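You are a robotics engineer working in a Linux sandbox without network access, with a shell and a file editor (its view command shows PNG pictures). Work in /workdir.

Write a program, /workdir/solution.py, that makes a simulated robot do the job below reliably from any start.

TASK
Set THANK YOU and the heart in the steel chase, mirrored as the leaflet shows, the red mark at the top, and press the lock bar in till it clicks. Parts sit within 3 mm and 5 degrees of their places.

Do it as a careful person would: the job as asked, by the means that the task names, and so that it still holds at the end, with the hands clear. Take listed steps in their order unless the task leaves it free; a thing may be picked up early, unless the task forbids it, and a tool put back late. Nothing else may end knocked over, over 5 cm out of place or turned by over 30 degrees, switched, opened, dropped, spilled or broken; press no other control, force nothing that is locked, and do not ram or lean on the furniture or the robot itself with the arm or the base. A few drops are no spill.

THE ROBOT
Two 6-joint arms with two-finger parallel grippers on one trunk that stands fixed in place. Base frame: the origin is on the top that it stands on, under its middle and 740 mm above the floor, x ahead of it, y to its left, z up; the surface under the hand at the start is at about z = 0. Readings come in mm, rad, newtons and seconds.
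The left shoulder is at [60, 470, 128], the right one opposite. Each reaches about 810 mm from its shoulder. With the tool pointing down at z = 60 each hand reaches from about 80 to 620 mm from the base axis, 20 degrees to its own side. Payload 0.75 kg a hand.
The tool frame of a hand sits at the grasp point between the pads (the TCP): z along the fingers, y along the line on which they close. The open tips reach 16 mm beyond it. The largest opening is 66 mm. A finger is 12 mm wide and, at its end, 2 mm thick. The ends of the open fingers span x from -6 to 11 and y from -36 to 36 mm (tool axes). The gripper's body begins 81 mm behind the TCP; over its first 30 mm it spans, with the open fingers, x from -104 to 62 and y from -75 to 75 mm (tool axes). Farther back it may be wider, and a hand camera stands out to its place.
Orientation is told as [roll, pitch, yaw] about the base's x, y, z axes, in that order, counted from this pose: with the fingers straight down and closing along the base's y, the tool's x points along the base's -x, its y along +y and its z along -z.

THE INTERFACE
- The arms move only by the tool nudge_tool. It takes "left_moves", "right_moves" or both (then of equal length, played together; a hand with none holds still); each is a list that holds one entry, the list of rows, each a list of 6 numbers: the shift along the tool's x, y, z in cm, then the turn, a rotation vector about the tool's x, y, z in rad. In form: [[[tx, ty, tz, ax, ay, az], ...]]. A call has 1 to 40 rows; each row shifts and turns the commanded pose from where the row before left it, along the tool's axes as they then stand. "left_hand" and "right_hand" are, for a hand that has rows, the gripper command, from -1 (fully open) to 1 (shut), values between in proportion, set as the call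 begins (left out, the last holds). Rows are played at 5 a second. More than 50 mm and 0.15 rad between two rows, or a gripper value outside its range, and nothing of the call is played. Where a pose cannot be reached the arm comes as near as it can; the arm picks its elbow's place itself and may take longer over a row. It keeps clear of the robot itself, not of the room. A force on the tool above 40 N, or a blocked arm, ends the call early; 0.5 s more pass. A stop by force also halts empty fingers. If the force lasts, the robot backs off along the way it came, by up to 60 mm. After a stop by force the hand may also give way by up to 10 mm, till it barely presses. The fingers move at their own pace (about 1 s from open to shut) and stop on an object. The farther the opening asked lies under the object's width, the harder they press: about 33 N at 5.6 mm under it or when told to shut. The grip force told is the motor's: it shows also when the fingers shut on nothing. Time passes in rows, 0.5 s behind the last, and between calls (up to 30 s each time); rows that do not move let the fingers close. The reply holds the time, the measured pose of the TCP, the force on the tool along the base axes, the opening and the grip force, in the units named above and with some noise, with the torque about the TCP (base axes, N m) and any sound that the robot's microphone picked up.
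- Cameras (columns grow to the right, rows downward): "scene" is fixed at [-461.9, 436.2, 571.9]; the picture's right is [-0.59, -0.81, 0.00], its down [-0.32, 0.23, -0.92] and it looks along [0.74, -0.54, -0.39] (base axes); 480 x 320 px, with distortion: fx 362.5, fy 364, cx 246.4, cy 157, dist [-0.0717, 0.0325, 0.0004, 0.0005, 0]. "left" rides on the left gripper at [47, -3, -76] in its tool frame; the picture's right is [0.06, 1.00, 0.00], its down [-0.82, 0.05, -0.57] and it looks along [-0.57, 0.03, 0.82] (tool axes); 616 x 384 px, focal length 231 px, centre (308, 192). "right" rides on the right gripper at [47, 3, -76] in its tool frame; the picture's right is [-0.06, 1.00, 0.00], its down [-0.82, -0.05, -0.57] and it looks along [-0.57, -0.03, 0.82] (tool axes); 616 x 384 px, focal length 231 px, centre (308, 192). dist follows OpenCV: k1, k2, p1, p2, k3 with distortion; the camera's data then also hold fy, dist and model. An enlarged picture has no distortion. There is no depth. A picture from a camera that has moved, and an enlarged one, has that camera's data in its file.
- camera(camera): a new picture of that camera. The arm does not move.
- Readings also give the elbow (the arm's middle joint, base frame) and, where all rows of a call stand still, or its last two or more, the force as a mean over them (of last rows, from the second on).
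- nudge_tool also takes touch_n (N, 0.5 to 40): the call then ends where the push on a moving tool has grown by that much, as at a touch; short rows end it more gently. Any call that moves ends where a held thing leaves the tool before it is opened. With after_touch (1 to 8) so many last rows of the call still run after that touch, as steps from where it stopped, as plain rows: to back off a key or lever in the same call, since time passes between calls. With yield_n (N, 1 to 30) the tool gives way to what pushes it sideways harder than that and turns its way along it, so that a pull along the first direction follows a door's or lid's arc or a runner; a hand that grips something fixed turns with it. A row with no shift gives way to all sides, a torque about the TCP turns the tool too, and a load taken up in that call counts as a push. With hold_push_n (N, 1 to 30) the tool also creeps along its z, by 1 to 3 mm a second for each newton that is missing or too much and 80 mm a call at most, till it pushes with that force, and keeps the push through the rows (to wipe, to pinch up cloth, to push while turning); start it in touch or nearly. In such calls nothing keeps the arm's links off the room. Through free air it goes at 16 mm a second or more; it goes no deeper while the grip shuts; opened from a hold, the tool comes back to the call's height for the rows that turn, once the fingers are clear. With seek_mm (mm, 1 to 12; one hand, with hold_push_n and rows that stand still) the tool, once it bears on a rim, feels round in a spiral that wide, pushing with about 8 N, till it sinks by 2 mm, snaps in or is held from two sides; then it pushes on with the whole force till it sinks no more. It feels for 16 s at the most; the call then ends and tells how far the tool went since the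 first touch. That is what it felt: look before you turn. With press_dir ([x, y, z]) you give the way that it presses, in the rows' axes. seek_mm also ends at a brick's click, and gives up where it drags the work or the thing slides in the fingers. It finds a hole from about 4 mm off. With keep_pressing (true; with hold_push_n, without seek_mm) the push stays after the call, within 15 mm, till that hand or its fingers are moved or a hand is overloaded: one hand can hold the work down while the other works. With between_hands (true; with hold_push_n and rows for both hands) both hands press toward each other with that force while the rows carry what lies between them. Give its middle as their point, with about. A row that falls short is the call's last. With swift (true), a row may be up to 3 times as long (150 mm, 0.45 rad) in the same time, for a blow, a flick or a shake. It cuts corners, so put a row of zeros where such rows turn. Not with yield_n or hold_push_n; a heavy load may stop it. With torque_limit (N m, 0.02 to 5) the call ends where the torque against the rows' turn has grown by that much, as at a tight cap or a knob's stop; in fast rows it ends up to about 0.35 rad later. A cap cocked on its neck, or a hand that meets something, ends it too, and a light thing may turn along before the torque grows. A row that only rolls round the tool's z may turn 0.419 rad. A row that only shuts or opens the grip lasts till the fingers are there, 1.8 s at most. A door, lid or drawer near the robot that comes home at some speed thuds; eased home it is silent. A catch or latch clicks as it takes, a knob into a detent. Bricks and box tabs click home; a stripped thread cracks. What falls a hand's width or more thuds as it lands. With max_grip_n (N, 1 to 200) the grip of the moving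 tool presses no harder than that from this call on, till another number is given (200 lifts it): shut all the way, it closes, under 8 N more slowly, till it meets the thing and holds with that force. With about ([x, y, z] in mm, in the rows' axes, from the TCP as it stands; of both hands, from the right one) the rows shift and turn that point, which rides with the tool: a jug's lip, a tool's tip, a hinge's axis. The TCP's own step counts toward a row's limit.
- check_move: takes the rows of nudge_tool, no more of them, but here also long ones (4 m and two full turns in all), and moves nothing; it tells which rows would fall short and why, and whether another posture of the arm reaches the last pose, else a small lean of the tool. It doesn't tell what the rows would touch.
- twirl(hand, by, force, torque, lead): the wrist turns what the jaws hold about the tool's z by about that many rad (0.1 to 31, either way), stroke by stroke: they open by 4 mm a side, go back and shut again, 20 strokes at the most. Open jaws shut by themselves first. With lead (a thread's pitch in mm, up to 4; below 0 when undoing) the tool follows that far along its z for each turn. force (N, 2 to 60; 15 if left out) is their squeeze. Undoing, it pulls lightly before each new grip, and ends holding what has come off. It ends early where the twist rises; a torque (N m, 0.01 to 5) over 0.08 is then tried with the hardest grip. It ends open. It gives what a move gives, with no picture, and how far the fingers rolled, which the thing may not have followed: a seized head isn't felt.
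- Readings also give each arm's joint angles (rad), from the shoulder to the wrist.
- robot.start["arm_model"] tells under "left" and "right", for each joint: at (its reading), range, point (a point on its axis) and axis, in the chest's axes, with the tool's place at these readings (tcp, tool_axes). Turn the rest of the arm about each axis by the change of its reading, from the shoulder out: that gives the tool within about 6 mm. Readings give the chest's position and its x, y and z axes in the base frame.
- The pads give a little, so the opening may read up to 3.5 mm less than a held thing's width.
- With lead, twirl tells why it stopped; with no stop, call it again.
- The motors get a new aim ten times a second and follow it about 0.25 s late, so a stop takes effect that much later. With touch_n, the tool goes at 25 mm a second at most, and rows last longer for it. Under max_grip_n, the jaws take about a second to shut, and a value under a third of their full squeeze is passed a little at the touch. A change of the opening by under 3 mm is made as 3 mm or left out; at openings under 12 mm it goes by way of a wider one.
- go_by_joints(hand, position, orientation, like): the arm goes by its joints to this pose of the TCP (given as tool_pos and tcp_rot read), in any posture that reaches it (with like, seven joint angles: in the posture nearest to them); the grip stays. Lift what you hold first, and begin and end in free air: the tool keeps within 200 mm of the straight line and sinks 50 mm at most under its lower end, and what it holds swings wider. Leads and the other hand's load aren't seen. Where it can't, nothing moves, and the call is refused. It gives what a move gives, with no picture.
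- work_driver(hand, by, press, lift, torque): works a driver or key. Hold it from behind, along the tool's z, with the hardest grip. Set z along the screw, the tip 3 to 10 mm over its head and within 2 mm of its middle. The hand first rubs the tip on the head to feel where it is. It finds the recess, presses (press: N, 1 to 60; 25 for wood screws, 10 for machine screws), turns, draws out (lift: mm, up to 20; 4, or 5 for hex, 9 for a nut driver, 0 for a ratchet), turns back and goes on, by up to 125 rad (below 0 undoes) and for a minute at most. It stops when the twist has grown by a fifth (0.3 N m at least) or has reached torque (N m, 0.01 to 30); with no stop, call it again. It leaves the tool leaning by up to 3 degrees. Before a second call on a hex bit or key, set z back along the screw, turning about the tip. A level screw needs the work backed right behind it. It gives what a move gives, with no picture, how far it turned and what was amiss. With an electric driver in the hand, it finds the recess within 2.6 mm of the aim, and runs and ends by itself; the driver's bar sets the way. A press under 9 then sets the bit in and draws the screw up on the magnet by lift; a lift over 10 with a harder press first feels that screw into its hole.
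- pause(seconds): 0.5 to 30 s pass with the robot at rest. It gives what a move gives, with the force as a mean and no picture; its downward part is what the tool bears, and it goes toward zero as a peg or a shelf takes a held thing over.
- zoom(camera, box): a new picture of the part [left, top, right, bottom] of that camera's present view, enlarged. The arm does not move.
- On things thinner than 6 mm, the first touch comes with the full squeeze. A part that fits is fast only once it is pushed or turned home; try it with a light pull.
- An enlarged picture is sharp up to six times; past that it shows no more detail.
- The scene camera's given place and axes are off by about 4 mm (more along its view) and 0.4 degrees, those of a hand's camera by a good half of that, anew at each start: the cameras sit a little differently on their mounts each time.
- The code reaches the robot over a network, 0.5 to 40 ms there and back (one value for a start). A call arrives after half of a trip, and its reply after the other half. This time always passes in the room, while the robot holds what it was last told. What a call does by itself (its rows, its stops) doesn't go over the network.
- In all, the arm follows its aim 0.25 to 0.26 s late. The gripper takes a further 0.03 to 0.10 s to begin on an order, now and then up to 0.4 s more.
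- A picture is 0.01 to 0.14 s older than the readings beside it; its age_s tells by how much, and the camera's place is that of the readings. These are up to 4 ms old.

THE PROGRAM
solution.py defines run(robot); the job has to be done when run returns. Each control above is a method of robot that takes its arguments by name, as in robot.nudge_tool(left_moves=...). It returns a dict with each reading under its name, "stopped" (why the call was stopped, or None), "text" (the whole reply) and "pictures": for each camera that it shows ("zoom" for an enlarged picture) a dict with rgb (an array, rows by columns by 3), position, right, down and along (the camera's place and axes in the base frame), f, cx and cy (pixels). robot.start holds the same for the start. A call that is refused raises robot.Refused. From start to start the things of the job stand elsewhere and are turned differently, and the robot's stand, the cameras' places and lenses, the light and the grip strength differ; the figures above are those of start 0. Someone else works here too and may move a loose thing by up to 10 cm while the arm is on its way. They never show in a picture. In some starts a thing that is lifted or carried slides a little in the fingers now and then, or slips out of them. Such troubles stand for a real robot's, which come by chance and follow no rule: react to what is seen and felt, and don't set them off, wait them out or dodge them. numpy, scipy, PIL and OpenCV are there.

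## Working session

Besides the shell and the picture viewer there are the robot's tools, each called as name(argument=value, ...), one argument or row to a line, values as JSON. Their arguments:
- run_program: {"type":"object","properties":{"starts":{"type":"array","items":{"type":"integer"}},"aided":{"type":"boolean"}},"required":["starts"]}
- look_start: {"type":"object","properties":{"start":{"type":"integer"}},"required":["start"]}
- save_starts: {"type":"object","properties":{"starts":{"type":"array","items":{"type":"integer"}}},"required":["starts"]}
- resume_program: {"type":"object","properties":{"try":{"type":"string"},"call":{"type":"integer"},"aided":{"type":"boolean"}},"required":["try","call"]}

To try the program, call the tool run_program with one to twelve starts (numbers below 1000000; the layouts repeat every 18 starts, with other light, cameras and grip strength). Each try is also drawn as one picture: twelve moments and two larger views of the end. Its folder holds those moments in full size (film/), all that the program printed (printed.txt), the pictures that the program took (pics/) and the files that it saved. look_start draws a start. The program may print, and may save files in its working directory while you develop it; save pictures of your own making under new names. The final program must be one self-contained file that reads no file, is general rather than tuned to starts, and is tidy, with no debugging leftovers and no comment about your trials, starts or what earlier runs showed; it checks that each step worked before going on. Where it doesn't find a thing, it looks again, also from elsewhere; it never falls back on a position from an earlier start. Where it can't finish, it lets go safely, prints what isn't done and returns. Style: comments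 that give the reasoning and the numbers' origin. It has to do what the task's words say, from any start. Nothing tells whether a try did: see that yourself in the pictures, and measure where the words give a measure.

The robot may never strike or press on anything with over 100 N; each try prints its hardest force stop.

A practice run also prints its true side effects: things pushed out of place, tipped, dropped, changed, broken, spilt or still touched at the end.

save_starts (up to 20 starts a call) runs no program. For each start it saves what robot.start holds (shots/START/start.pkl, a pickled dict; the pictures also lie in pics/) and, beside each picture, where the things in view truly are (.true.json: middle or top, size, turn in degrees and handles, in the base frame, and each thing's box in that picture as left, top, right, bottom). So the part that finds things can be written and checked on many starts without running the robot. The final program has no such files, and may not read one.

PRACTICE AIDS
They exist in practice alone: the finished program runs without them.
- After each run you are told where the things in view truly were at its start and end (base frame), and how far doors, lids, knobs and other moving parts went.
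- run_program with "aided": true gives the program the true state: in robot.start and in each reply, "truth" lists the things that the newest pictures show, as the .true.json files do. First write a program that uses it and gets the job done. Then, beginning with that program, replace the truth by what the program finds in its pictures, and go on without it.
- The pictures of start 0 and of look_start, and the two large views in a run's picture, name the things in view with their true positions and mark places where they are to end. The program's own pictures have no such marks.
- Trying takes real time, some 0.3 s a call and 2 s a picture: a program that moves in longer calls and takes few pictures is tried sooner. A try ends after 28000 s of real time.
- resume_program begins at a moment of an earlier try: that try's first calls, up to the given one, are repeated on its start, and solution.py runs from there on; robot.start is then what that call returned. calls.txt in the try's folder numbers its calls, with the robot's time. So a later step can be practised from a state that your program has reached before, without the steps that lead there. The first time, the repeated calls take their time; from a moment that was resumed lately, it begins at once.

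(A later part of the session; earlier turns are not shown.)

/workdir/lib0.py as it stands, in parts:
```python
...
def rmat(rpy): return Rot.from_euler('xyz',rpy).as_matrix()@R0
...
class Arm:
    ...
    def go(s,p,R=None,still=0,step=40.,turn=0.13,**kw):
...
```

run_program(
  starts=[0],
  aided=true,
)

```text
start 0: the program ran to its end; ended at 6 s after 11 calls; force stops 0; side effects: none; picture: runs/003_start0/film.png
truly, at the start (base frame, mm): letter t block middle [228.0, 280.0, 21.0], turned -17.0 degrees; letter h block middle [325.0, -214.0, 21.0], turned 38.0 degrees; letter a block middle [320.0, -376.0, 21.0], turned -26.0 degrees; letter n block middle [489.0, 164.0, 21.0], turned -165.0 degrees; letter k block middle [277.0, -178.0, 21.0], turned -9.0 degrees; letter y block middle [218.0, 104.0, 21.0], turned -93.0 degrees; letter o block middle [269.0, 127.0, 21.0], turned 78.0 degrees; heart block middle [118.0, 35.0, 12.0], turned 108.0 degrees; spacer bar middle [449.0, 52.0, 16.0], turned -45.0 degrees; lock bar middle [422.0, -225.0, 16.0], turned 16.0 degrees; steel chase middle [285.0, 0.0, 18.0], turned -90.0 degrees; wood type board middle [360.0, 0.0, 5.0], turned -90.0 degrees; wood type leaflet middle [637.0, 0.0, 133.0], turned -90.0 degrees
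truly, at the end (base frame, mm): letter t block middle [228.0, 280.0, 21.0], turned -17.0 degrees; letter h block middle [325.0, -214.0, 21.0], turned 38.0 degrees; letter a block middle [320.0, -376.0, 21.0], turned -26.0 degrees; letter n block middle [489.0, 164.0, 21.0], turned -165.0 degrees; letter k block middle [277.0, -178.0, 21.0], turned -9.0 degrees; letter y block middle [218.0, 104.0, 21.0], turned -93.0 degrees; letter o block middle [269.0, 127.0, 21.0], turned 78.0 degrees; heart block middle [118.0, 35.0, 12.0], turned 108.0 degrees; spacer bar middle [449.0, 52.0, 16.0], turned -45.0 degrees; lock bar middle [422.0, -225.0, 16.0], turned 16.0 degrees; steel chase middle [285.0, 0.0, 18.0], turned -90.0 degrees; wood type board middle [360.0, 0.0, 5.0], turned -90.0 degrees; wood type leaflet middle [637.0, 0.0, 133.0], turned -90.0 degrees; stamp carousel board middle [150.0, 0.0, -239.0], turned -90.0 degrees; squishy toy middle [300.0, -741.0, 186.0]; coin dish middle [450.0, -760.0, 167.0], turned 0.0 degrees
: [0.002, 0.005, -0.002]
right_wrist_force: [3.9, 2.2, 1.9]
right_ft_torque: [0.06, -0.19, -0.05]
right_gripper_width: 66.0
right_finger_force: 0.0
right_joint angles: [0.461, -0.281, 0.0, 1.803, 0.003, 1.625, 0.463]
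right_elbow: [37.3, -482.1, 433.1]
right joints allow a turn about the tool's z of: [2.618, -3.491]
chest position: [-0.0, -0.1, 128.0]
chest axes: [[1.0, 0.0, 0.0], [0.0, 1.0, 0.0], [0.0, 0.0, 1.0]]
dict_keys(['stopped', 'text', 'clock', 'left_tool_pos', 'left_tcp_rot', 'left_wrist_force', 'left_ft_torque', 'left_gripper_width', 'left_finger_force', 'left_joint angles', 'left_elbow', 'right_tool_pos', 'right_tcp_rot', 'right_wrist_force', 'right_ft_torque', 'right_gripper_width', 'right_finger_force', 'right_joint angles', 'right_elbow', "right joints allow a turn about the tool's z of", 'chest position', 'chest axes', 'truth', 'pictures'])
left cmd [380.   0. 260.] [ 0.  -0.5  0. ] meas [379.7   0.8 264.3] [-0.009, -0.494, 0.002] F [-1.8, 4.8, -2.0] stop None pics []
taken
dict_keys(['stopped', 'text', 'taken', 'truth', 'pictures'])
2.00 times; it has an f, cx and cy of its own
{'position': array([302.3,  -1.3, 308.3]), 'right': array([-0.0509,  0.9979, -0.0378]), 'down': array([0.4459, 0.0566, 0.8934]), 'along': array([ 0.8937,  0.0288, -0.4479]), 'f': 461.4, 'cx': 308.0, 'cy': 384.0, 'age_s': 0.047, 'rgb': (384, 616, 3)}
2.00 times; it has an f, cx and cy of its own
{'position': array([302.3,  -1.4, 308.3]), 'right': array([-0.0513,  0.9979, -0.0381]), 'down': array([0.4451, 0.057 , 0.8937]), 'along': array([ 0.8941,  0.0289, -0.4471]), 'f': 461.4, 'cx': 308.0, 'cy': 192.0, 'age_s': 0.033, 'rgb': (384, 616, 3)}
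2.99 times; it has an f, cx and cy of its own
{'position': array([302.3,  -1.4, 308.3]), 'right': array([-0.0514,  0.9979, -0.0383]), 'down': array([0.4447, 0.0572, 0.8939]), 'along': array([ 0.8942,  0.029 , -0.4468]), 'f': 689.9, 'cx': 308.0, 'cy': 515.0, 'age_s': 0.043, 'rgb': (384, 616, 3)}
2.99 times; it has an f, cx and cy of its own
{'position': array([302. ,  -1.4, 308.3]), 'right': array([-0.0516,  0.9979, -0.0388]), 'down': array([0.4437, 0.0577, 0.8943]), 'along': array([ 0.8947,  0.0288, -0.4458]), 'f': 689.9, 'cx': 308.0, 'cy': 186.0, 'age_s': 0.04, 'rgb': (384, 616, 3)}
left cmd [330.   0. 110.] [0. 0. 0.] meas [330.2  -4.  114.5] [-0.005, -0.009, 0.002] F [0.5, -2.4, 1.8] stop None pics []
left cmd [260.   0.  90.] [0.   0.45 0.  ] meas [261.9  -3.1  97.2] [-0.016, 0.429, -0.002] F [-0.2, -0.8, 2.1] stop None pics []
```

```bash
cd /workdir; ls -R runs/003_start0; cat runs/003_start0/calls.txt | cut -c1-200; head -c 2500 runs/003_start0/printed.txt
```

```text
runs/003_start0:
calls.txt
film
film.png
pics
printed.txt
solution.py

runs/003_start0/film:
00_0s.png
01_0s.png
02_0s.png
03_6s.png
04_6s.png
05_6s.png
06_6s.png
07_6s.png
08_6s.png
09_6s.png
10_6s.png
11_6s.png

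runs/003_start0/pics:
000_left.json
000_left.png
000_right.json
000_right.png
000_scene.json
000_scene.png
003_left.json
003_left.png
004_zoom.json
004_zoom.png
005_zoom.json
005_zoom.png
006_zoom.json
006_zoom.png
007_zoom.json
007_zoom.png
009_left.json
009_left.png
012_left.json
012_left.png
1 1.3 s nudge_tool
2 2.7 s nudge_tool
3 2.7 s camera
4 2.7 s zoom
5 2.7 s zoom
6 2.7 s zoom
7 2.7 s zoom
8 4.3 s nudge_tool
9 4.3 s camera
10 5.6 s nudge_tool
11 5.6 s camera
[{'name': 'letter t block', 'centre': [228.0, 280.0, 21.0], 'size': [19.0, 32.0, 23.0], 'yaw': -17.0, 'tilt': 0, 'foot_top_z': [9.0, 32.0]}, {'name': 'letter h block', 'centre': [325.0, -214.0, 21.0], 'size': [22.0, 32.0, 23.0], 'yaw': 38.0, 'tilt': 0, 'foot_top_z': [9.0, 32.0]}, {'name': 'letter a block', 'centre': [320.0, -376.0, 21.0], 'size': [25.0, 32.0, 23.0], 'yaw': -26.0, 'tilt': 0, 'foot_top_z': [9.0, 32.0]}, {'name': 'letter n block', 'centre': [489.0, 164.0, 21.0], 'size': [23.0, 32.0, 23.0], 'yaw': -165.0, 'tilt': 0, 'foot_top_z': [9.0, 32.0]}, {'name': 'letter k block', 'centre': [277.0, -178.0, 21.0], 'size': [21.0, 32.0, 23.0], 'yaw': -9.0, 'tilt': 0, 'foot_top_z': [9.0, 32.0]}, {'name': 'letter y block', 'centre': [218.0, 104.0, 21.0], 'size': [24.0, 32.0, 23.0], 'yaw': -93.0, 'tilt': 0, 'foot_top_z': [9.0, 32.0]}, {'name': 'letter o block', 'centre': [269.0, 127.0, 21.0], 'size': [24.0, 32.0, 23.0], 'yaw': 78.0, 'tilt': 0, 'foot_top_z': [9.0, 32.0]}, {'name': 'heart block', 'centre': [118.0, 35.0, 12.0], 'size': [42.0, 32.0, 23.0], 'yaw': 108.0, 'tilt': 0, 'foot_top_z': [0.0, 23.0]}, {'name': 'spacer bar', 'centre': [449.0, 52.0, 16.0], 'size': [111.0, 18.0, 13.0], 'yaw': -45.0, 'tilt': 0, 'foot_top_z': [9.0, 22.0]}, {'name': 'lock bar', 'centre': [422.0, -225.0, 16.0], 'size': [111.0, 16.0,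 38.0], 'yaw': 16.0, 'tilt': 94, 'foot_top_z': [7.0, 26.0]}, {'name': 'steel chase', 'centre': [285.0, 0.0, 18.0], 'size': [144.0, 132.0, 17.0], 'yaw': -90.0, 'tilt': 0, 'foot_top_z': [9.0, 26.0]}, {'name': 'wood type board', 'centre': [360.0, 0.0, 5.0], 'size': [760.0, 360.0, 9.0], 'yaw': -90.0, 'tilt': 0, 'foot_top_z': [0.0, 9.0]}, {'name': 'wood type leaflet', 'centre': [637.0, 0.0, 133.0], 'size': [420.0, 193.0, 265.0], 'yaw': -90.0, 'tilt': 0, 'foot_top_z': [0.0, 265.0]}]
right cmd [ 300. -350.  250.] [0. 0. 0.] meas [ 303.9 -347.9  247.8] [0.002, 0.005, -0.002] F [3.9, 2.2, 1.9] stop None pics []
clock: 1.3
left_tool_pos: [346.0, 77.0, 242.5]
left_tcp_rot: [0.01, 0.007, -0.002]
left_wrist_force: [0.9, -0.8, 1.7]
left_ft_torque: [0.1, 0.09, -0.03]
left_gripper_width: 66.0
left_finger_force: 0.1
left_joint angles: [0.942, 0.518, 0.0, 0.771, 0.0, 1.864, 0.939]
left_elbow: [178.1, 307.9, 359.2]
right_tool_pos: [303.9, -347.9, 247.8]
right_tcp_rot: [0.002, 0.005, -0.002]
right_wrist_force: [3.9, 2.2, 1.9]
right_ft_torque: [0.06, -0.19, -0.05]
right_gripper_width: 66.0
right_finger_force: 0.0
right_joint angles: [0.461, -0.281, 0.0, 1.803, 0.003, 1.625,
```

View /workdir/runs/003_start0/film.png

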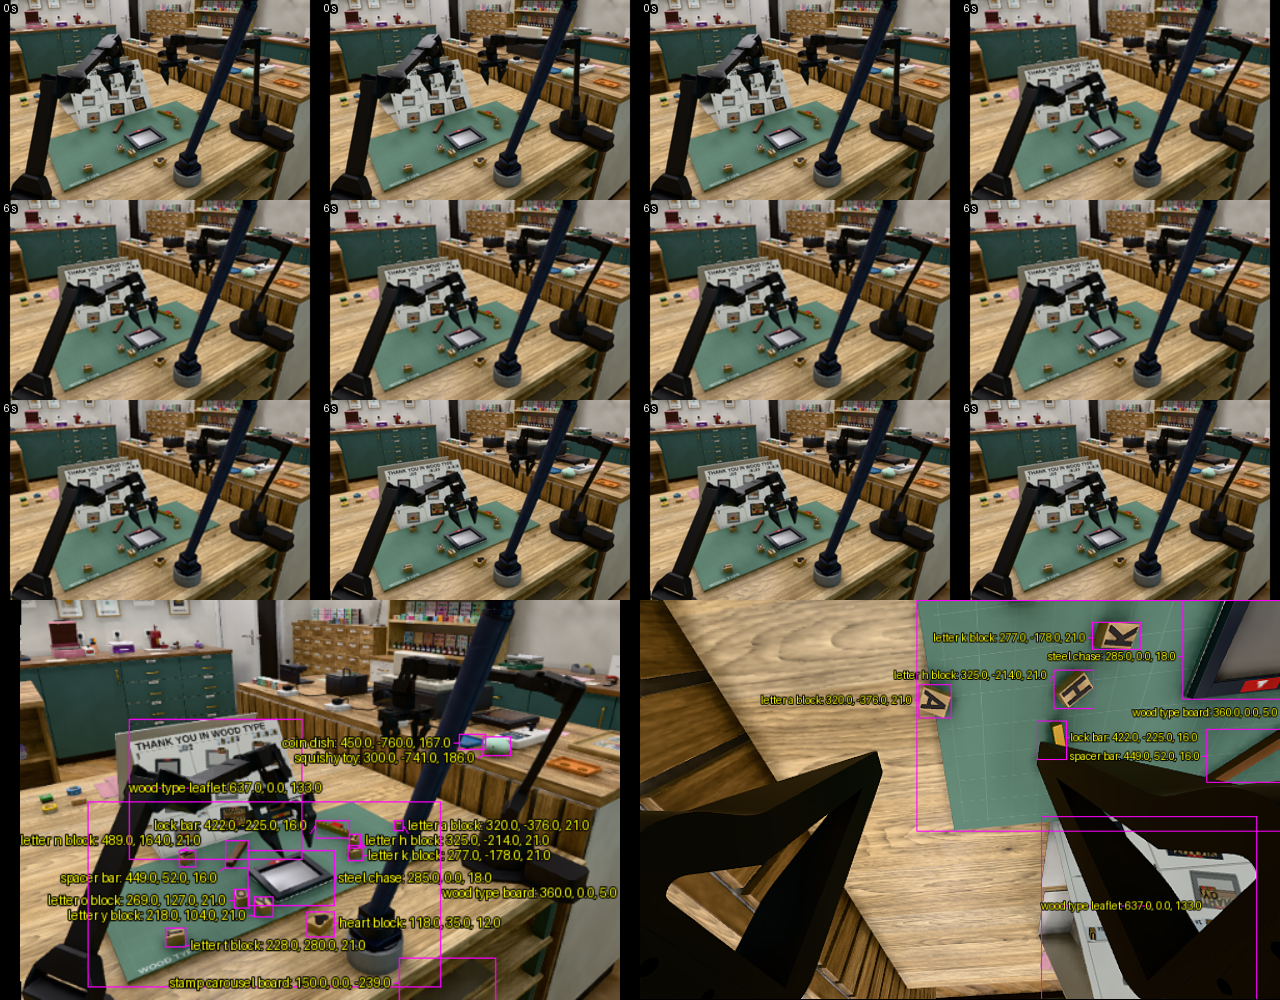

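```bash
cd /workdir; cat > mont.py <<'E'
import sys
from PIL import Image, ImageDraw
import os
def mont(files,out,cols=2,rot=False,scale=1):
    ims=[Image.open(f).convert('RGB') for f in files]
    if rot: ims=[i.rotate(180) for i in ims]
    if scale!=1: ims=[i.resize((int(i.width*scale),int(i.height*scale)),Image.LANCZOS) for i in ims]
    w=max(i.width for i in ims);h=max(i.height for i in ims)
    W=Image.new('RGB',(w*cols,h*((len(ims)+cols-1)//cols)))
    for k,i in enumerate(ims):
        ImageDraw.Draw(i).text((3,3),os.path.basename(files[k])[:-4],fill=(255,255,0))
        W.paste(i,(w*(k%cols),h*(k//cols)))
    W.save(out)
if __name__=='__main__':
    a=sys.argv
    mont(a[5:],a[1],int(a[2]),int(a[3]),float(a[4]))
E
cd runs/003_start0/pics; python3 /workdir/mont.py /workdir/pics/m.png 2 1 1.3 003_left.png 005_zoom.png 006_zoom.png 007_zoom.png 009_left.png 012_left.png
```

```text
(no output)
```

View /workdir/pics/m.png

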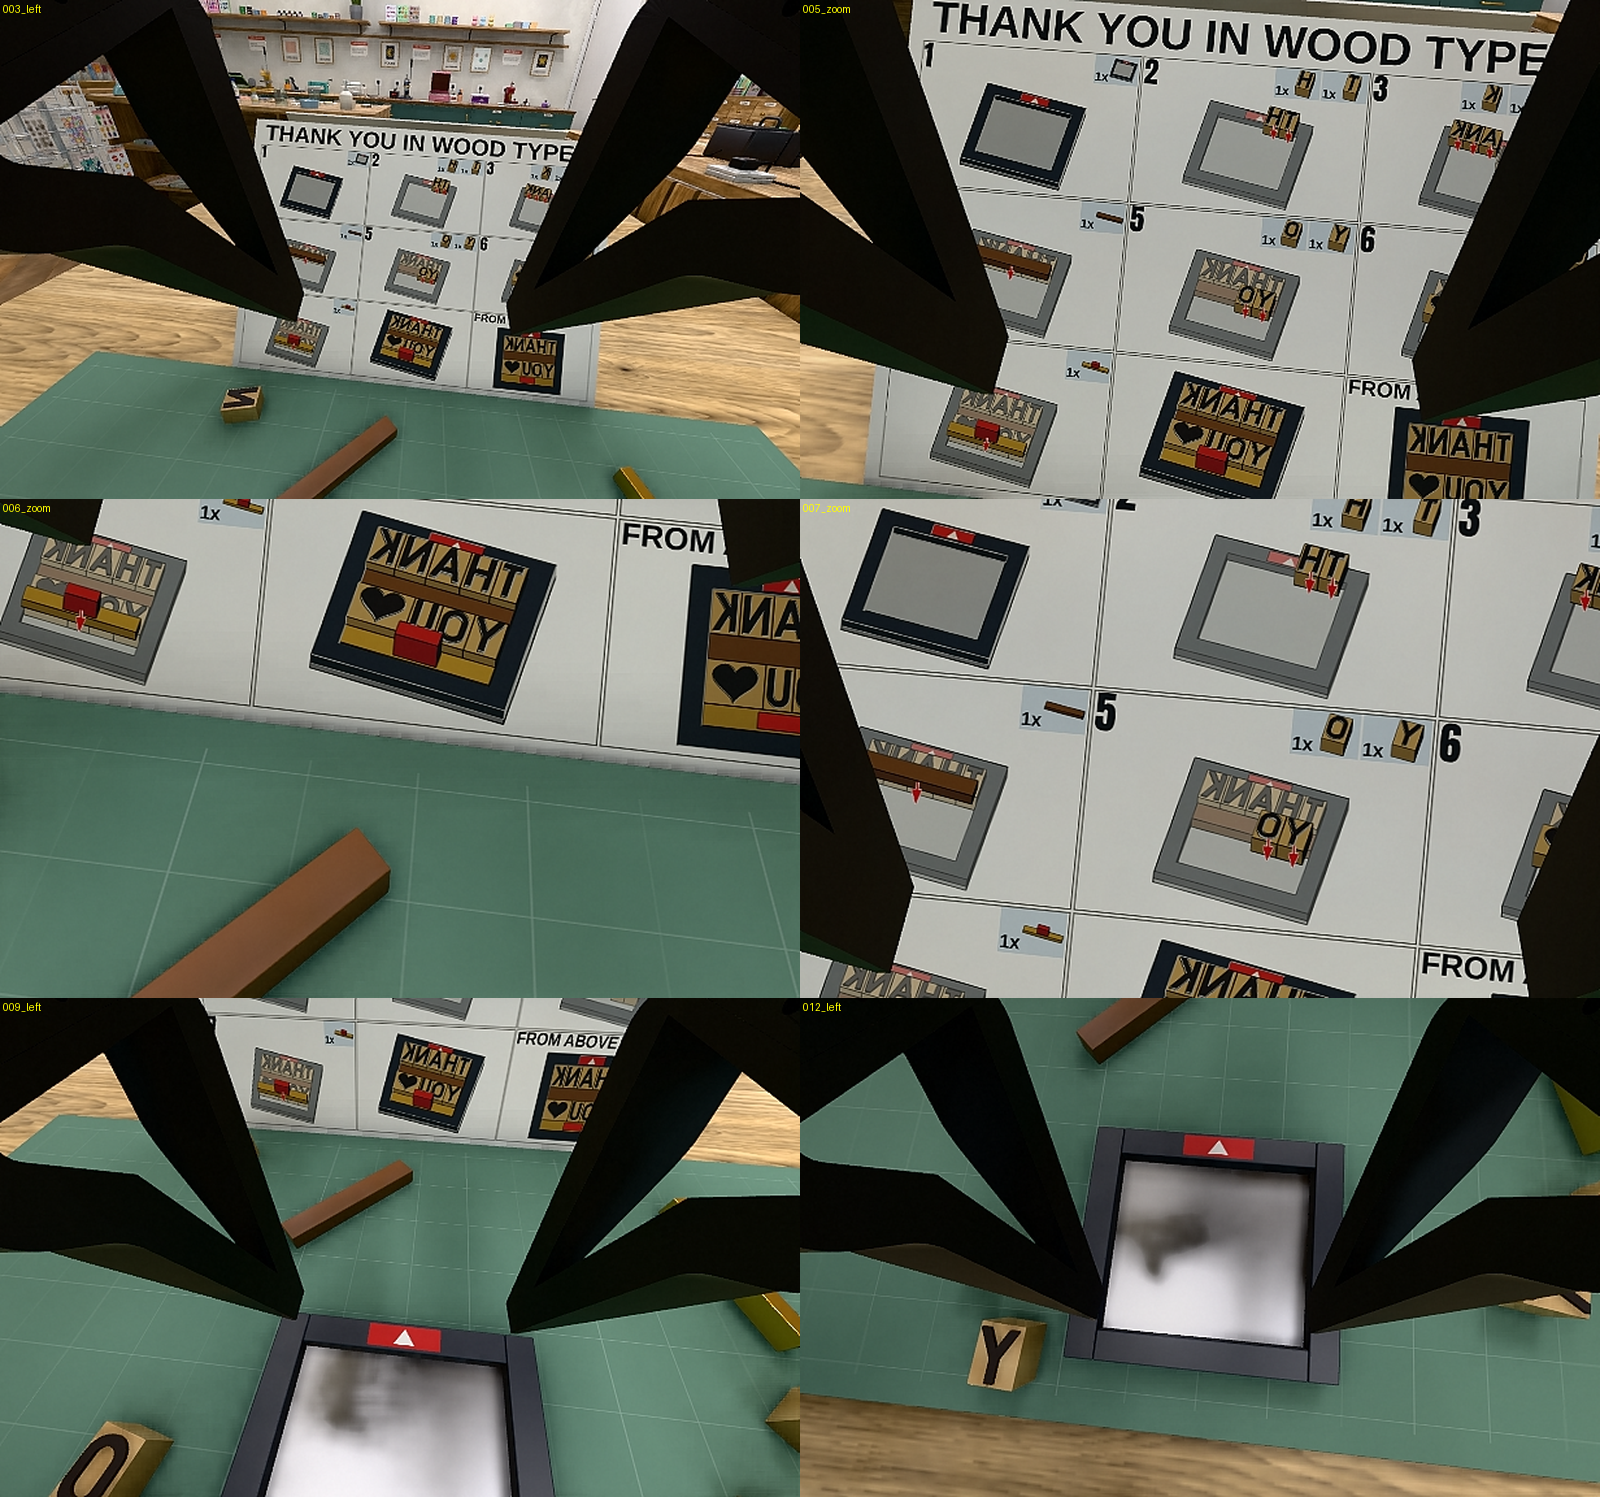

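```bash
cd /workdir; cat >> lib0.py <<'E'
def proj(c,P):
    d=np.array(P,float)-c['position']; z=d@c['along']
    return np.stack([c['cx']+c['f']*(d@c['right'])/z, c['cy']+c['f']*(d@c['down'])/z],-1)
def zbox(u,v,z):
    w=616/z;h=384/z
    l=min(max(u-w/2,0),616-w);t=min(max(v-h/2,0),384-h)
    return [round(l),round(t),round(l+w),round(t+h)]
E
cat lib0.py > solution.py; cat >> solution.py <<'E'
def run(robot):
    L=Arm(robot,'left');Rr=Arm(robot,'right')
    Rr.go([300,-380,250],rmat([0,0,0]))
    L.go([380,-90,200],rmat([0,-0.4,0]),still=3)
    c=robot.camera(camera='left')['pictures']['left']
    u,v=proj(c,[570,-125,50]); robot.zoom(camera='left',box=zbox(u,v,4))
    L.go([380,-90,300],rmat([0,-0.5,0]),still=3)
    c=robot.camera(camera='left')['pictures']['left']
    u,v=proj(c,[610,-125,130]); robot.zoom(camera='left',box=zbox(u,v,4))
    u,v=proj(c,[650,-125,210]); robot.zoom(camera='left',box=zbox(u,v,4))
    def shoot(A,P,z,dz=110,pitch=0.0,yaw=0):
        R=rmat([0,pitch,yaw])
        cam=np.array([47,0,-76.])
        d=R@np.array([-0.25,0,1.]); d/=np.linalg.norm(d)
        A.go(np.array(P)-d*(dz+76)-R@cam,R,still=3)
        c=robot.camera(camera=A.h)['pictures'][A.h]
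        u,v=proj(c,P); robot.zoom(camera=A.h,box=zbox(u,v,z))
    shoot(L,[285,0,26],2,pitch=0.25)
    shoot(L,[449,52,22],2.5)
    shoot(L,[228,280,32],4,dz=80)
    shoot(L,[218,104,32],4,dz=80)
    L.go([300,380,250],rmat([0,0,0]))
    shoot(Rr,[422,-225,20],2.5,dz=80)
    shoot(Rr,[422,-225,20],2.5,dz=80,yaw=1.57,pitch=-0.4)
    shoot(Rr,[277,-178,32],4,dz=80)
    Rr.go([285,0,100],rmat([0,0,0]),still=3)
    print('steps')
    for ax in range(3):
        for sgn in (1,-1):
            for k in range(8):
                d=np.zeros(3);d[ax]=sgn*1.5
                Rr.go(Rr.p+d)
E
```

```text
(no output)
```

run_program(
  starts=[0],
)

```text
start 0: the program ran to its end; ended at 61 s after 79 calls; force stops 0; side effects: none; picture: runs/004_start0/film.png
truly, at the start (base frame, mm): letter t block middle [228.0, 280.0, 21.0], turned -17.0 degrees; letter h block middle [325.0, -214.0, 21.0], turned 38.0 degrees; letter a block middle [320.0, -376.0, 21.0], turned -26.0 degrees; letter n block middle [489.0, 164.0, 21.0], turned -165.0 degrees; letter k block middle [277.0, -178.0, 21.0], turned -9.0 degrees; letter y block middle [218.0, 104.0, 21.0], turned -93.0 degrees; letter o block middle [269.0, 127.0, 21.0], turned 78.0 degrees; heart block middle [118.0, 35.0, 12.0], turned 108.0 degrees; spacer bar middle [449.0, 52.0, 16.0], turned -45.0 degrees; lock bar middle [422.0, -225.0, 16.0], turned 16.0 degrees; steel chase middle [285.0, 0.0, 18.0], turned -90.0 degrees; wood type board middle [360.0, 0.0, 5.0], turned -90.0 degrees; wood type leaflet middle [637.0, 0.0, 133.0], turned -90.0 degrees
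truly, at the end (base frame, mm): letter t block middle [228.0, 280.0, 21.0], turned -17.0 degrees; letter h block middle [325.0, -214.0, 21.0], turned 38.0 degrees; letter a block middle [320.0, -376.0, 21.0], turned -26.0 degrees; letter n block middle [489.0, 164.0, 21.0], turned -165.0 degrees; letter k block middle [277.0, -178.0, 21.0], turned -9.0 degrees; letter y block middle [218.0, 104.0, 21.0], turned -93.0 degrees; letter o block middle [269.0, 127.0, 21.0], turned 78.0 degrees; heart block middle [118.0, 35.0, 12.0], turned 108.0 degrees; spacer bar middle [449.0, 52.0, 16.0], turned -45.0 degrees; lock bar middle [422.0, -225.0, 16.0], turned 16.0 degrees; steel chase middle [285.0, 0.0, 18.0], turned -90.0 degrees; wood type board middle [360.0, 0.0, 5.0], turned -90.0 degrees; wood type leaflet middle [637.0, 0.0, 133.0], turned -90.0 degrees; stamp carousel board middle [150.0, 0.0, -239.0], turned -90.0 degrees
right cmd [285.    4.5 100. ] [0. 0. 0.] meas [284.1   5.4  91.3] [-0.019, 0.003, 0.0] F [2.9, 7.7, 1.2] stop None pics []
right cmd [285.   3. 100.] [0. 0. 0.] meas [284.8   4.5  90. ] [-0.021, 0.003, -0.002] F [3.1, 7.9, 1.4] stop None pics []
right cmd [285.    1.5 100. ] [0. 0. 0.] meas [284.4   1.9  85.6] [-0.029, 0.007, -0.002] F [4.4, 9.7, 0.5] stop None pics []
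right cmd [285.   0. 100.] [0. 0. 0.] meas [284.2  -0.4  83. ] [-0.033, 0.009, -0.001] F [5.6, 11.5, -0.2] stop None pics []
right cmd [285.    0.  101.5] [0. 0. 0.] meas [284.2  -0.5  83.2] [-0.033, 0.009, -0.001] F [3.4, 9.0, -0.6] stop None pics []
right cmd [285.   0. 103.] [0. 0. 0.] meas [284.1  -0.6  83.5] [-0.033, 0.009, -0.001] F [2.4, 4.3, -2.2] stop None pics []
right cmd [285.    0.  104.5] [0. 0. 0.] meas [283.9  -1.2  84.3] [-0.037, 0.01, -0.002] F [-0.2, 0.7, -3.0] stop None pics []
right cmd [285.   0. 106.] [0. 0. 0.] meas [284.1  -1.1  86.4] [-0.037, 0.01, -0.002] F [0.9, 0.6, -3.9] stop None pics []
right cmd [285.    0.  107.5] [0. 0. 0.] meas [283.9  -1.7  87.2] [-0.038, 0.012, -0.002] F [1.0, -0.8, -3.6] stop None pics []
right cmd [285.   0. 109.] [0. 0. 0.] meas [284.   -1.4  88.9] [-0.038, 0.012, -0.002] F [-0.1, 0.2, -4.5] stop None pics []
right cmd [285.    0.  110.5] [0. 0. 0.] meas [283.6  -1.7  89.5] [-0.04, 0.012, -0.002] F [-0.2, 0.3, -3.4] stop None pics []
right cmd [285.   0. 112.] [0. 0. 0.] meas [284.   -2.2  90.7] [-0.04, 0.012, -0.002] F [0.4, -0.2, -3.8] stop None pics []
right cmd [285.    0.  110.5] [0. 0. 0.] meas [283.7  -1.8  91.6] [-0.038, 0.012, -0.002] F [2.4, 5.6, -1.8] stop None pics []
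right cmd [285.   0. 109.] [0. 0. 0.] meas [283.8  -1.7  91.9] [-0.038, 0.012, -0.002] F [-0.1, 2.5, -2.6] stop None pics []
right cmd [285.    0.  107.5] [0. 0. 0.] meas [284.2  -0.8  92. ] [-0.033, 0.009, -0.002] F [4.5, 9.7, 0.7] stop None pics []
right cmd [285.   0. 106.] [0. 0. 0.] meas [284.3  -0.8  92.2] [-0.031, 0.009, -0.002] F [2.2, 4.8, 0.3] stop None pics []
right cmd [285.    0.  104.5] [0. 0. 0.] meas [284.8  -0.6  90.7] [-0.03, 0.007, -0.002] F [4.3, 9.6, 1.2] stop None pics []
right cmd [285.   0. 103.] [0. 0. 0.] meas [285.3  -0.4  90.5] [-0.026, 0.005, -0.002] F [4.0, 9.4, 0.4] stop None pics []
right cmd [285.    0.  101.5] [0. 0. 0.] meas [285.3  -0.5  88.3] [-0.026, 0.005, -0.002] F [3.8, 9.5, 0.3] stop None pics []
right cmd [285.   0. 100.] [0. 0. 0.] meas [285.4  -0.4  88.3] [-0.024, 0.005, -0.002] F [3.6, 7.1, 1.1] stop None pics []
```

```bash
cd /workdir; cut -c1-150 runs/004_start0/printed.txt | sed 's/ stop None pics \[\]//'; cd runs/004_start0/pics; ls *zoom.png; python3 /workdir/mont.py /workdir/pics/m.png 2 1 1.3 $(ls *zoom.png)
```

```text
right cmd [ 300. -380.  250.] [0. 0. 0.] meas [ 305.1 -378.2  247.2] [0.003, 0.005, 0.004] F [4.1, 1.7, 1.8]
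left cmd [380. -90. 200.] [ 0.  -0.4  0. ] meas [357.8  21.1 232.5] [0.002, -0.134, -0.005] F [-1.5, 3.5, -0.8]
left cmd [380. -90. 300.] [ 0.  -0.5  0. ] meas [357.9  21.  233.7] [0.0, -0.136, -0.004] F [-0.9, 2.1, 0.2]
left cmd [312.7   0.  126.7] [0.   0.25 0.  ] meas [232.9 109.9  82.8] [0.033, 0.623, 0.016] F [4.2, -6.2, -1.5]
left cmd [450.9  52.  126.4] [0. 0. 0.] meas [361.2 162.3  45.7] [0.004, 0.37, -0.003] F [-4.8, 4.1, 0.8]
left cmd [237.2 280.  107.3] [0. 0. 0.] meas [158.1 388.6 101.4] [-0.007, 0.363, 0.0] F [4.2, -2.9, -0.2]
left cmd [227.2 104.  107.3] [0. 0. 0.] meas [145.5 219.9 105.9] [0.0, 0.356, -0.004] F [-2.2, 4.3, 0.3]
left cmd [300. 380. 250.] [0. 0. 0.] meas [262.1 488.1 208.4] [-0.014, 0.358, -0.004] F [-3.7, 0.1, -2.6]
right cmd [ 431.2 -225.    95.3] [0. 0. 0.] meas [ 428.2 -226.   100.3] [0.004, 0.005, 0.002] F [-5.8, -3.6, -0.3]
right cmd [ 422.  -245.9   93. ] [-0.   -0.4   1.57] meas [ 422.8 -244.9   89.3] [0.01, -0.396, 1.567] F [3.6, 1.2, -0.6]
right cmd [ 286.2 -178.   107.3] [0. 0. 0.] meas [ 285.7 -179.4  109.8] [0.003, -0.007, 0.002] F [-3.3, -4.7, -1.4]
right cmd [285.   0. 100.] [0. 0. 0.] meas [285.6  -1.4 102.1] [0.0, -0.005, 0.0] F [-4.2, -8.9, -1.8]
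steps
right cmd [286.5   0.  100. ] [0. 0. 0.] meas [285.6  -1.2 102.3] [0.0, -0.005, 0.0] F [-3.1, -6.6, -0.7]
right cmd [288.   0. 100.] [0. 0. 0.] meas [286.1  -0.8 101.3] [0.0, -0.005, -0.002] F [-4.0, -8.7, -2.2]
right cmd [289.5   0.  100. ] [0. 0. 0.] meas [287.8  -0.5 101.7] [0.0, -0.005, -0.002] F [-3.5, -8.5, -1.4]
right cmd [291.   0. 100.] [0. 0. 0.] meas [289.5  -0.3 102.3] [0.002, -0.005, -0.002] F [-5.3, -9.0, -2.6]
right cmd [292.5   0.  100. ] [0. 0. 0.] meas [290.3  -0.7 102.3] [0.002, -0.005, -0.002] F [-3.4, -6.8, -0.7]
right cmd [294.   0. 100.] [0. 0. 0.] meas [291.8  -0.3 101.3] [0.0, -0.005, 0.0] F [-4.4, -8.3, -1.6]
right cmd [295.5   0.  100. ] [0. 0. 0.] meas [293.8  -0.7 101.2] [0.0, -0.005, 0.0] F [-5.3, -9.0, -1.7]
right cmd [297.   0. 100.] [0. 0. 0.] meas [296.   -0.8 101.1] [0.0, -0.005, 0.0] F [-4.6, -9.4, -2.7]
right cmd [295.5   0.  100. ] [0. 0. 0.] meas [296.1  -0.8 101.1] [0.0, -0.005, 0.0] F [-3.0, -5.7, -0.1]
right cmd [294.   0. 100.] [0. 0. 0.] meas [295.   -0.5 101.2] [0.0, -0.005, 0.002] F [-0.1, -0.9, 0.5]
right cmd [292.5   0.  100. ] [0. 0. 0.] meas [ 2.938e+02 -1.000e-01  1.006e+02] [-0.002, -0.005, 0.0] F [1.4, 3.0, 2.0]
right cmd [291.   0. 100.] [0. 0. 0.] meas [2.924e+02 2.000e-01 1.002e+02] [-0.003, -0.003, 0.0] F [2.5, 4.8, 1.2]
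right cmd [289.5   0.  100. ] [0. 0. 0.] meas [ 2.91e+02 -2.00e-01  9.92e+01] [-0.005, -0.003, 0.0] F [3.0, 4.8, 1.4]
right cmd [288.   0. 100.] [0. 0. 0.] meas [2.888e+02 2.000e-01 9.790e+01] [-0.009, -0.002, 0.0] F [2.3, 5.5, 2.1]
right cmd [286.5   0.  100. ] [0. 0. 0.] meas [287.9   0.4  97.5] [-0.009, -0.002, 0.0] F [3.0, 4.2, 2.6]
right cmd [285.   0. 100.] [0. 0. 0.] meas [285.8   0.3  95.2] [-0.012, 0.0, 0.0] F [3.4, 5.4, 1.8]
right cmd [285.    1.5 100. ] [0. 0. 0.] meas [285.3   0.5  95.2] [-0.012, 0.0, 0.0] F [1.1, 2.2, 1.1]
right cmd [285.   3. 100.] [0. 0. 0.] meas [285.2   1.3  96.5] [-0.01, -0.002, 0.0] F [-2.8, -6.7, -1.8]
right cmd [285.    4.5 100. ] [0. 0. 0.] meas [285.4   3.   99.6] [-0.005, -0.003, 0.0] F [-4.5, -7.5, -1.2]
right cmd [285.   6. 100.] [0. 0. 0.] meas [285.1   3.5 100.1] [-0.004, -0.003, 0.0] F [-3.4, -8.8, -2.6]
right cmd [285.    7.5 100. ] [0. 0. 0.] meas [285.9   5.3 101.7] [0.0, -0.005, 0.0] F [-3.9, -9.3, -2.3]
right cmd [285.   9. 100.] [0. 0. 0.] meas [285.8   7.2 101.9] [0.0, -0.005, 0.0] F [-4.5, -9.7, -1.0]
right cmd [285.   10.5 100. ] [0. 0. 0.] meas [286.1   8.7 102. ] [0.0, -0.005, 0.0] F [-4.2, -9.3, -1.6]
right cmd [285.  12. 100.] [0. 0. 0.] meas [286.2  10.5 102.1] [0.0, -0.005, 0.0] F [-4.8, -9.7, -1.9]
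right cmd [285.   10.5 100. ] [0. 0. 0.] meas [286.2  10.7 102.2] [0.0, -0.005, 0.0] F [-2.5, -5.6, -0.4]
right cmd [285.   9. 100.] [0. 0. 0.] meas [285.6  10.  100.2] [-0.005, -0.003, 0.0] F [1.7, 3.4, 2.0]
right cmd [285.    7.5 100. ] [0. 0. 0.] meas [284.8   8.1  96.4] [-0.011, -0.002, 0.0] F [2.8, 4.8, 2.3]
right cmd [285.   6. 100.] [0. 0. 0.] meas [284.4   7.4  94.2] [-0.014, 0.0, 0.0] F [3.0, 5.3, 1.3]
right cmd [285.    4.5 100. ] [0. 0. 0.] meas [284.1   5.4  91.3] [-0.019, 0.003, 0.0] F [2.9, 7.7, 1.2]
right cmd [285.   3. 100.] [0. 0. 0.] meas [284.8   4.5  90. ] [-0.021, 0.003, -0.002] F [3.1, 7.9, 1.4]
right cmd [285.    1.5 100. ] [0. 0. 0.] meas [284.4   1.9  85.6] [-0.029, 0.007, -0.002] F [4.4, 9.7, 0.5]
right cmd [285.   0. 100.] [0. 0. 0.] meas [284.2  -0.4  83. ] [-0.033, 0.009, -0.001] F [5.6, 11.5, -0.2]
right cmd [285.    0.  101.5] [0. 0. 0.] meas [284.2  -0.5  83.2] [-0.033, 0.009, -0.001] F [3.4, 9.0, -0.6]
right cmd [285.   0. 103.] [0. 0. 0.] meas [284.1  -0.6  83.5] [-0.033, 0.009, -0.001] F [2.4, 4.3, -2.2]
right cmd [285.    0.  104.5] [0. 0. 0.] meas [283.9  -1.2  84.3] [-0.037, 0.01, -0.002] F [-0.2, 0.7, -3.0]
right cmd [285.   0. 106.] [0. 0. 0.] meas [284.1  -1.1  86.4] [-0.037, 0.01, -0.002] F [0.9, 0.6, -3.9]
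right cmd [285.    0.  107.5] [0. 0. 0.] meas [283.9  -1.7  87.2] [-0.038, 0.012, -0.002] F [1.0, -0.8, -3.6]
right cmd [285.   0. 109.] [0. 0. 0.] meas [284.   -1.4  88.9] [-0.038, 0.012, -0.002] F [-0.1, 0.2, -4.5]
right cmd [285.    0.  110.5] [0. 0. 0.] meas [283.6  -1.7  89.5] [-0.04, 0.012, -0.002] F [-0.2, 0.3, -3.4]
right cmd [285.   0. 112.] [0. 0. 0.] meas [284.   -2.2  90.7] [-0.04, 0.012, -0.002] F [0.4, -0.2, -3.8]
right cmd [285.    0.  110.5] [0. 0. 0.] meas [283.7  -1.8  91.6] [-0.038, 0.012, -0.002] F [2.4, 5.6, -1.8]
right cmd [285.   0. 109.] [0. 0. 0.] meas [283.8  -1.7  91.9] [-0.038, 0.012, -0.002] F [-0.1, 2.5, -2.6]
right cmd [285.    0.  107.5] [0. 0. 0.] meas [284.2  -0.8  92. ] [-0.033, 0.009, -0.002] F [4.5, 9.7, 0.7]
right cmd [285.   0. 106.] [0. 0. 0.] meas [284.3  -0.8  92.2] [-0.031, 0.009, -0.002] F [2.2, 4.8, 0.3]
right cmd [285.    0.  104.5] [0. 0. 0.] meas [284.8  -0.6  90.7] [-0.03, 0.007, -0.002] F [4.3, 9.6, 1.2]
right cmd [285.   0. 103.] [0. 0. 0.] meas [285.3  -0.4  90.5] [-0.026, 0.005, -0.002] F [4.0, 9.4, 0.4]
right cmd [285.    0.  101.5] [0. 0. 0.] meas [285.3  -0.5  88.3] [-0.026, 0.005, -0.002] F [3.8, 9.5, 0.3]
right cmd [285.   0. 100.] [0. 0. 0.] meas [285.4  -0.4  88.3] [-0.024, 0.005, -0.002] F [3.6, 7.1, 1.1]
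004_zoom.png
007_zoom.png
008_zoom.png
012_zoom.png
015_zoom.png
018_zoom.png
022_zoom.png
026_zoom.png
030_zoom.png
033_zoom.png
```

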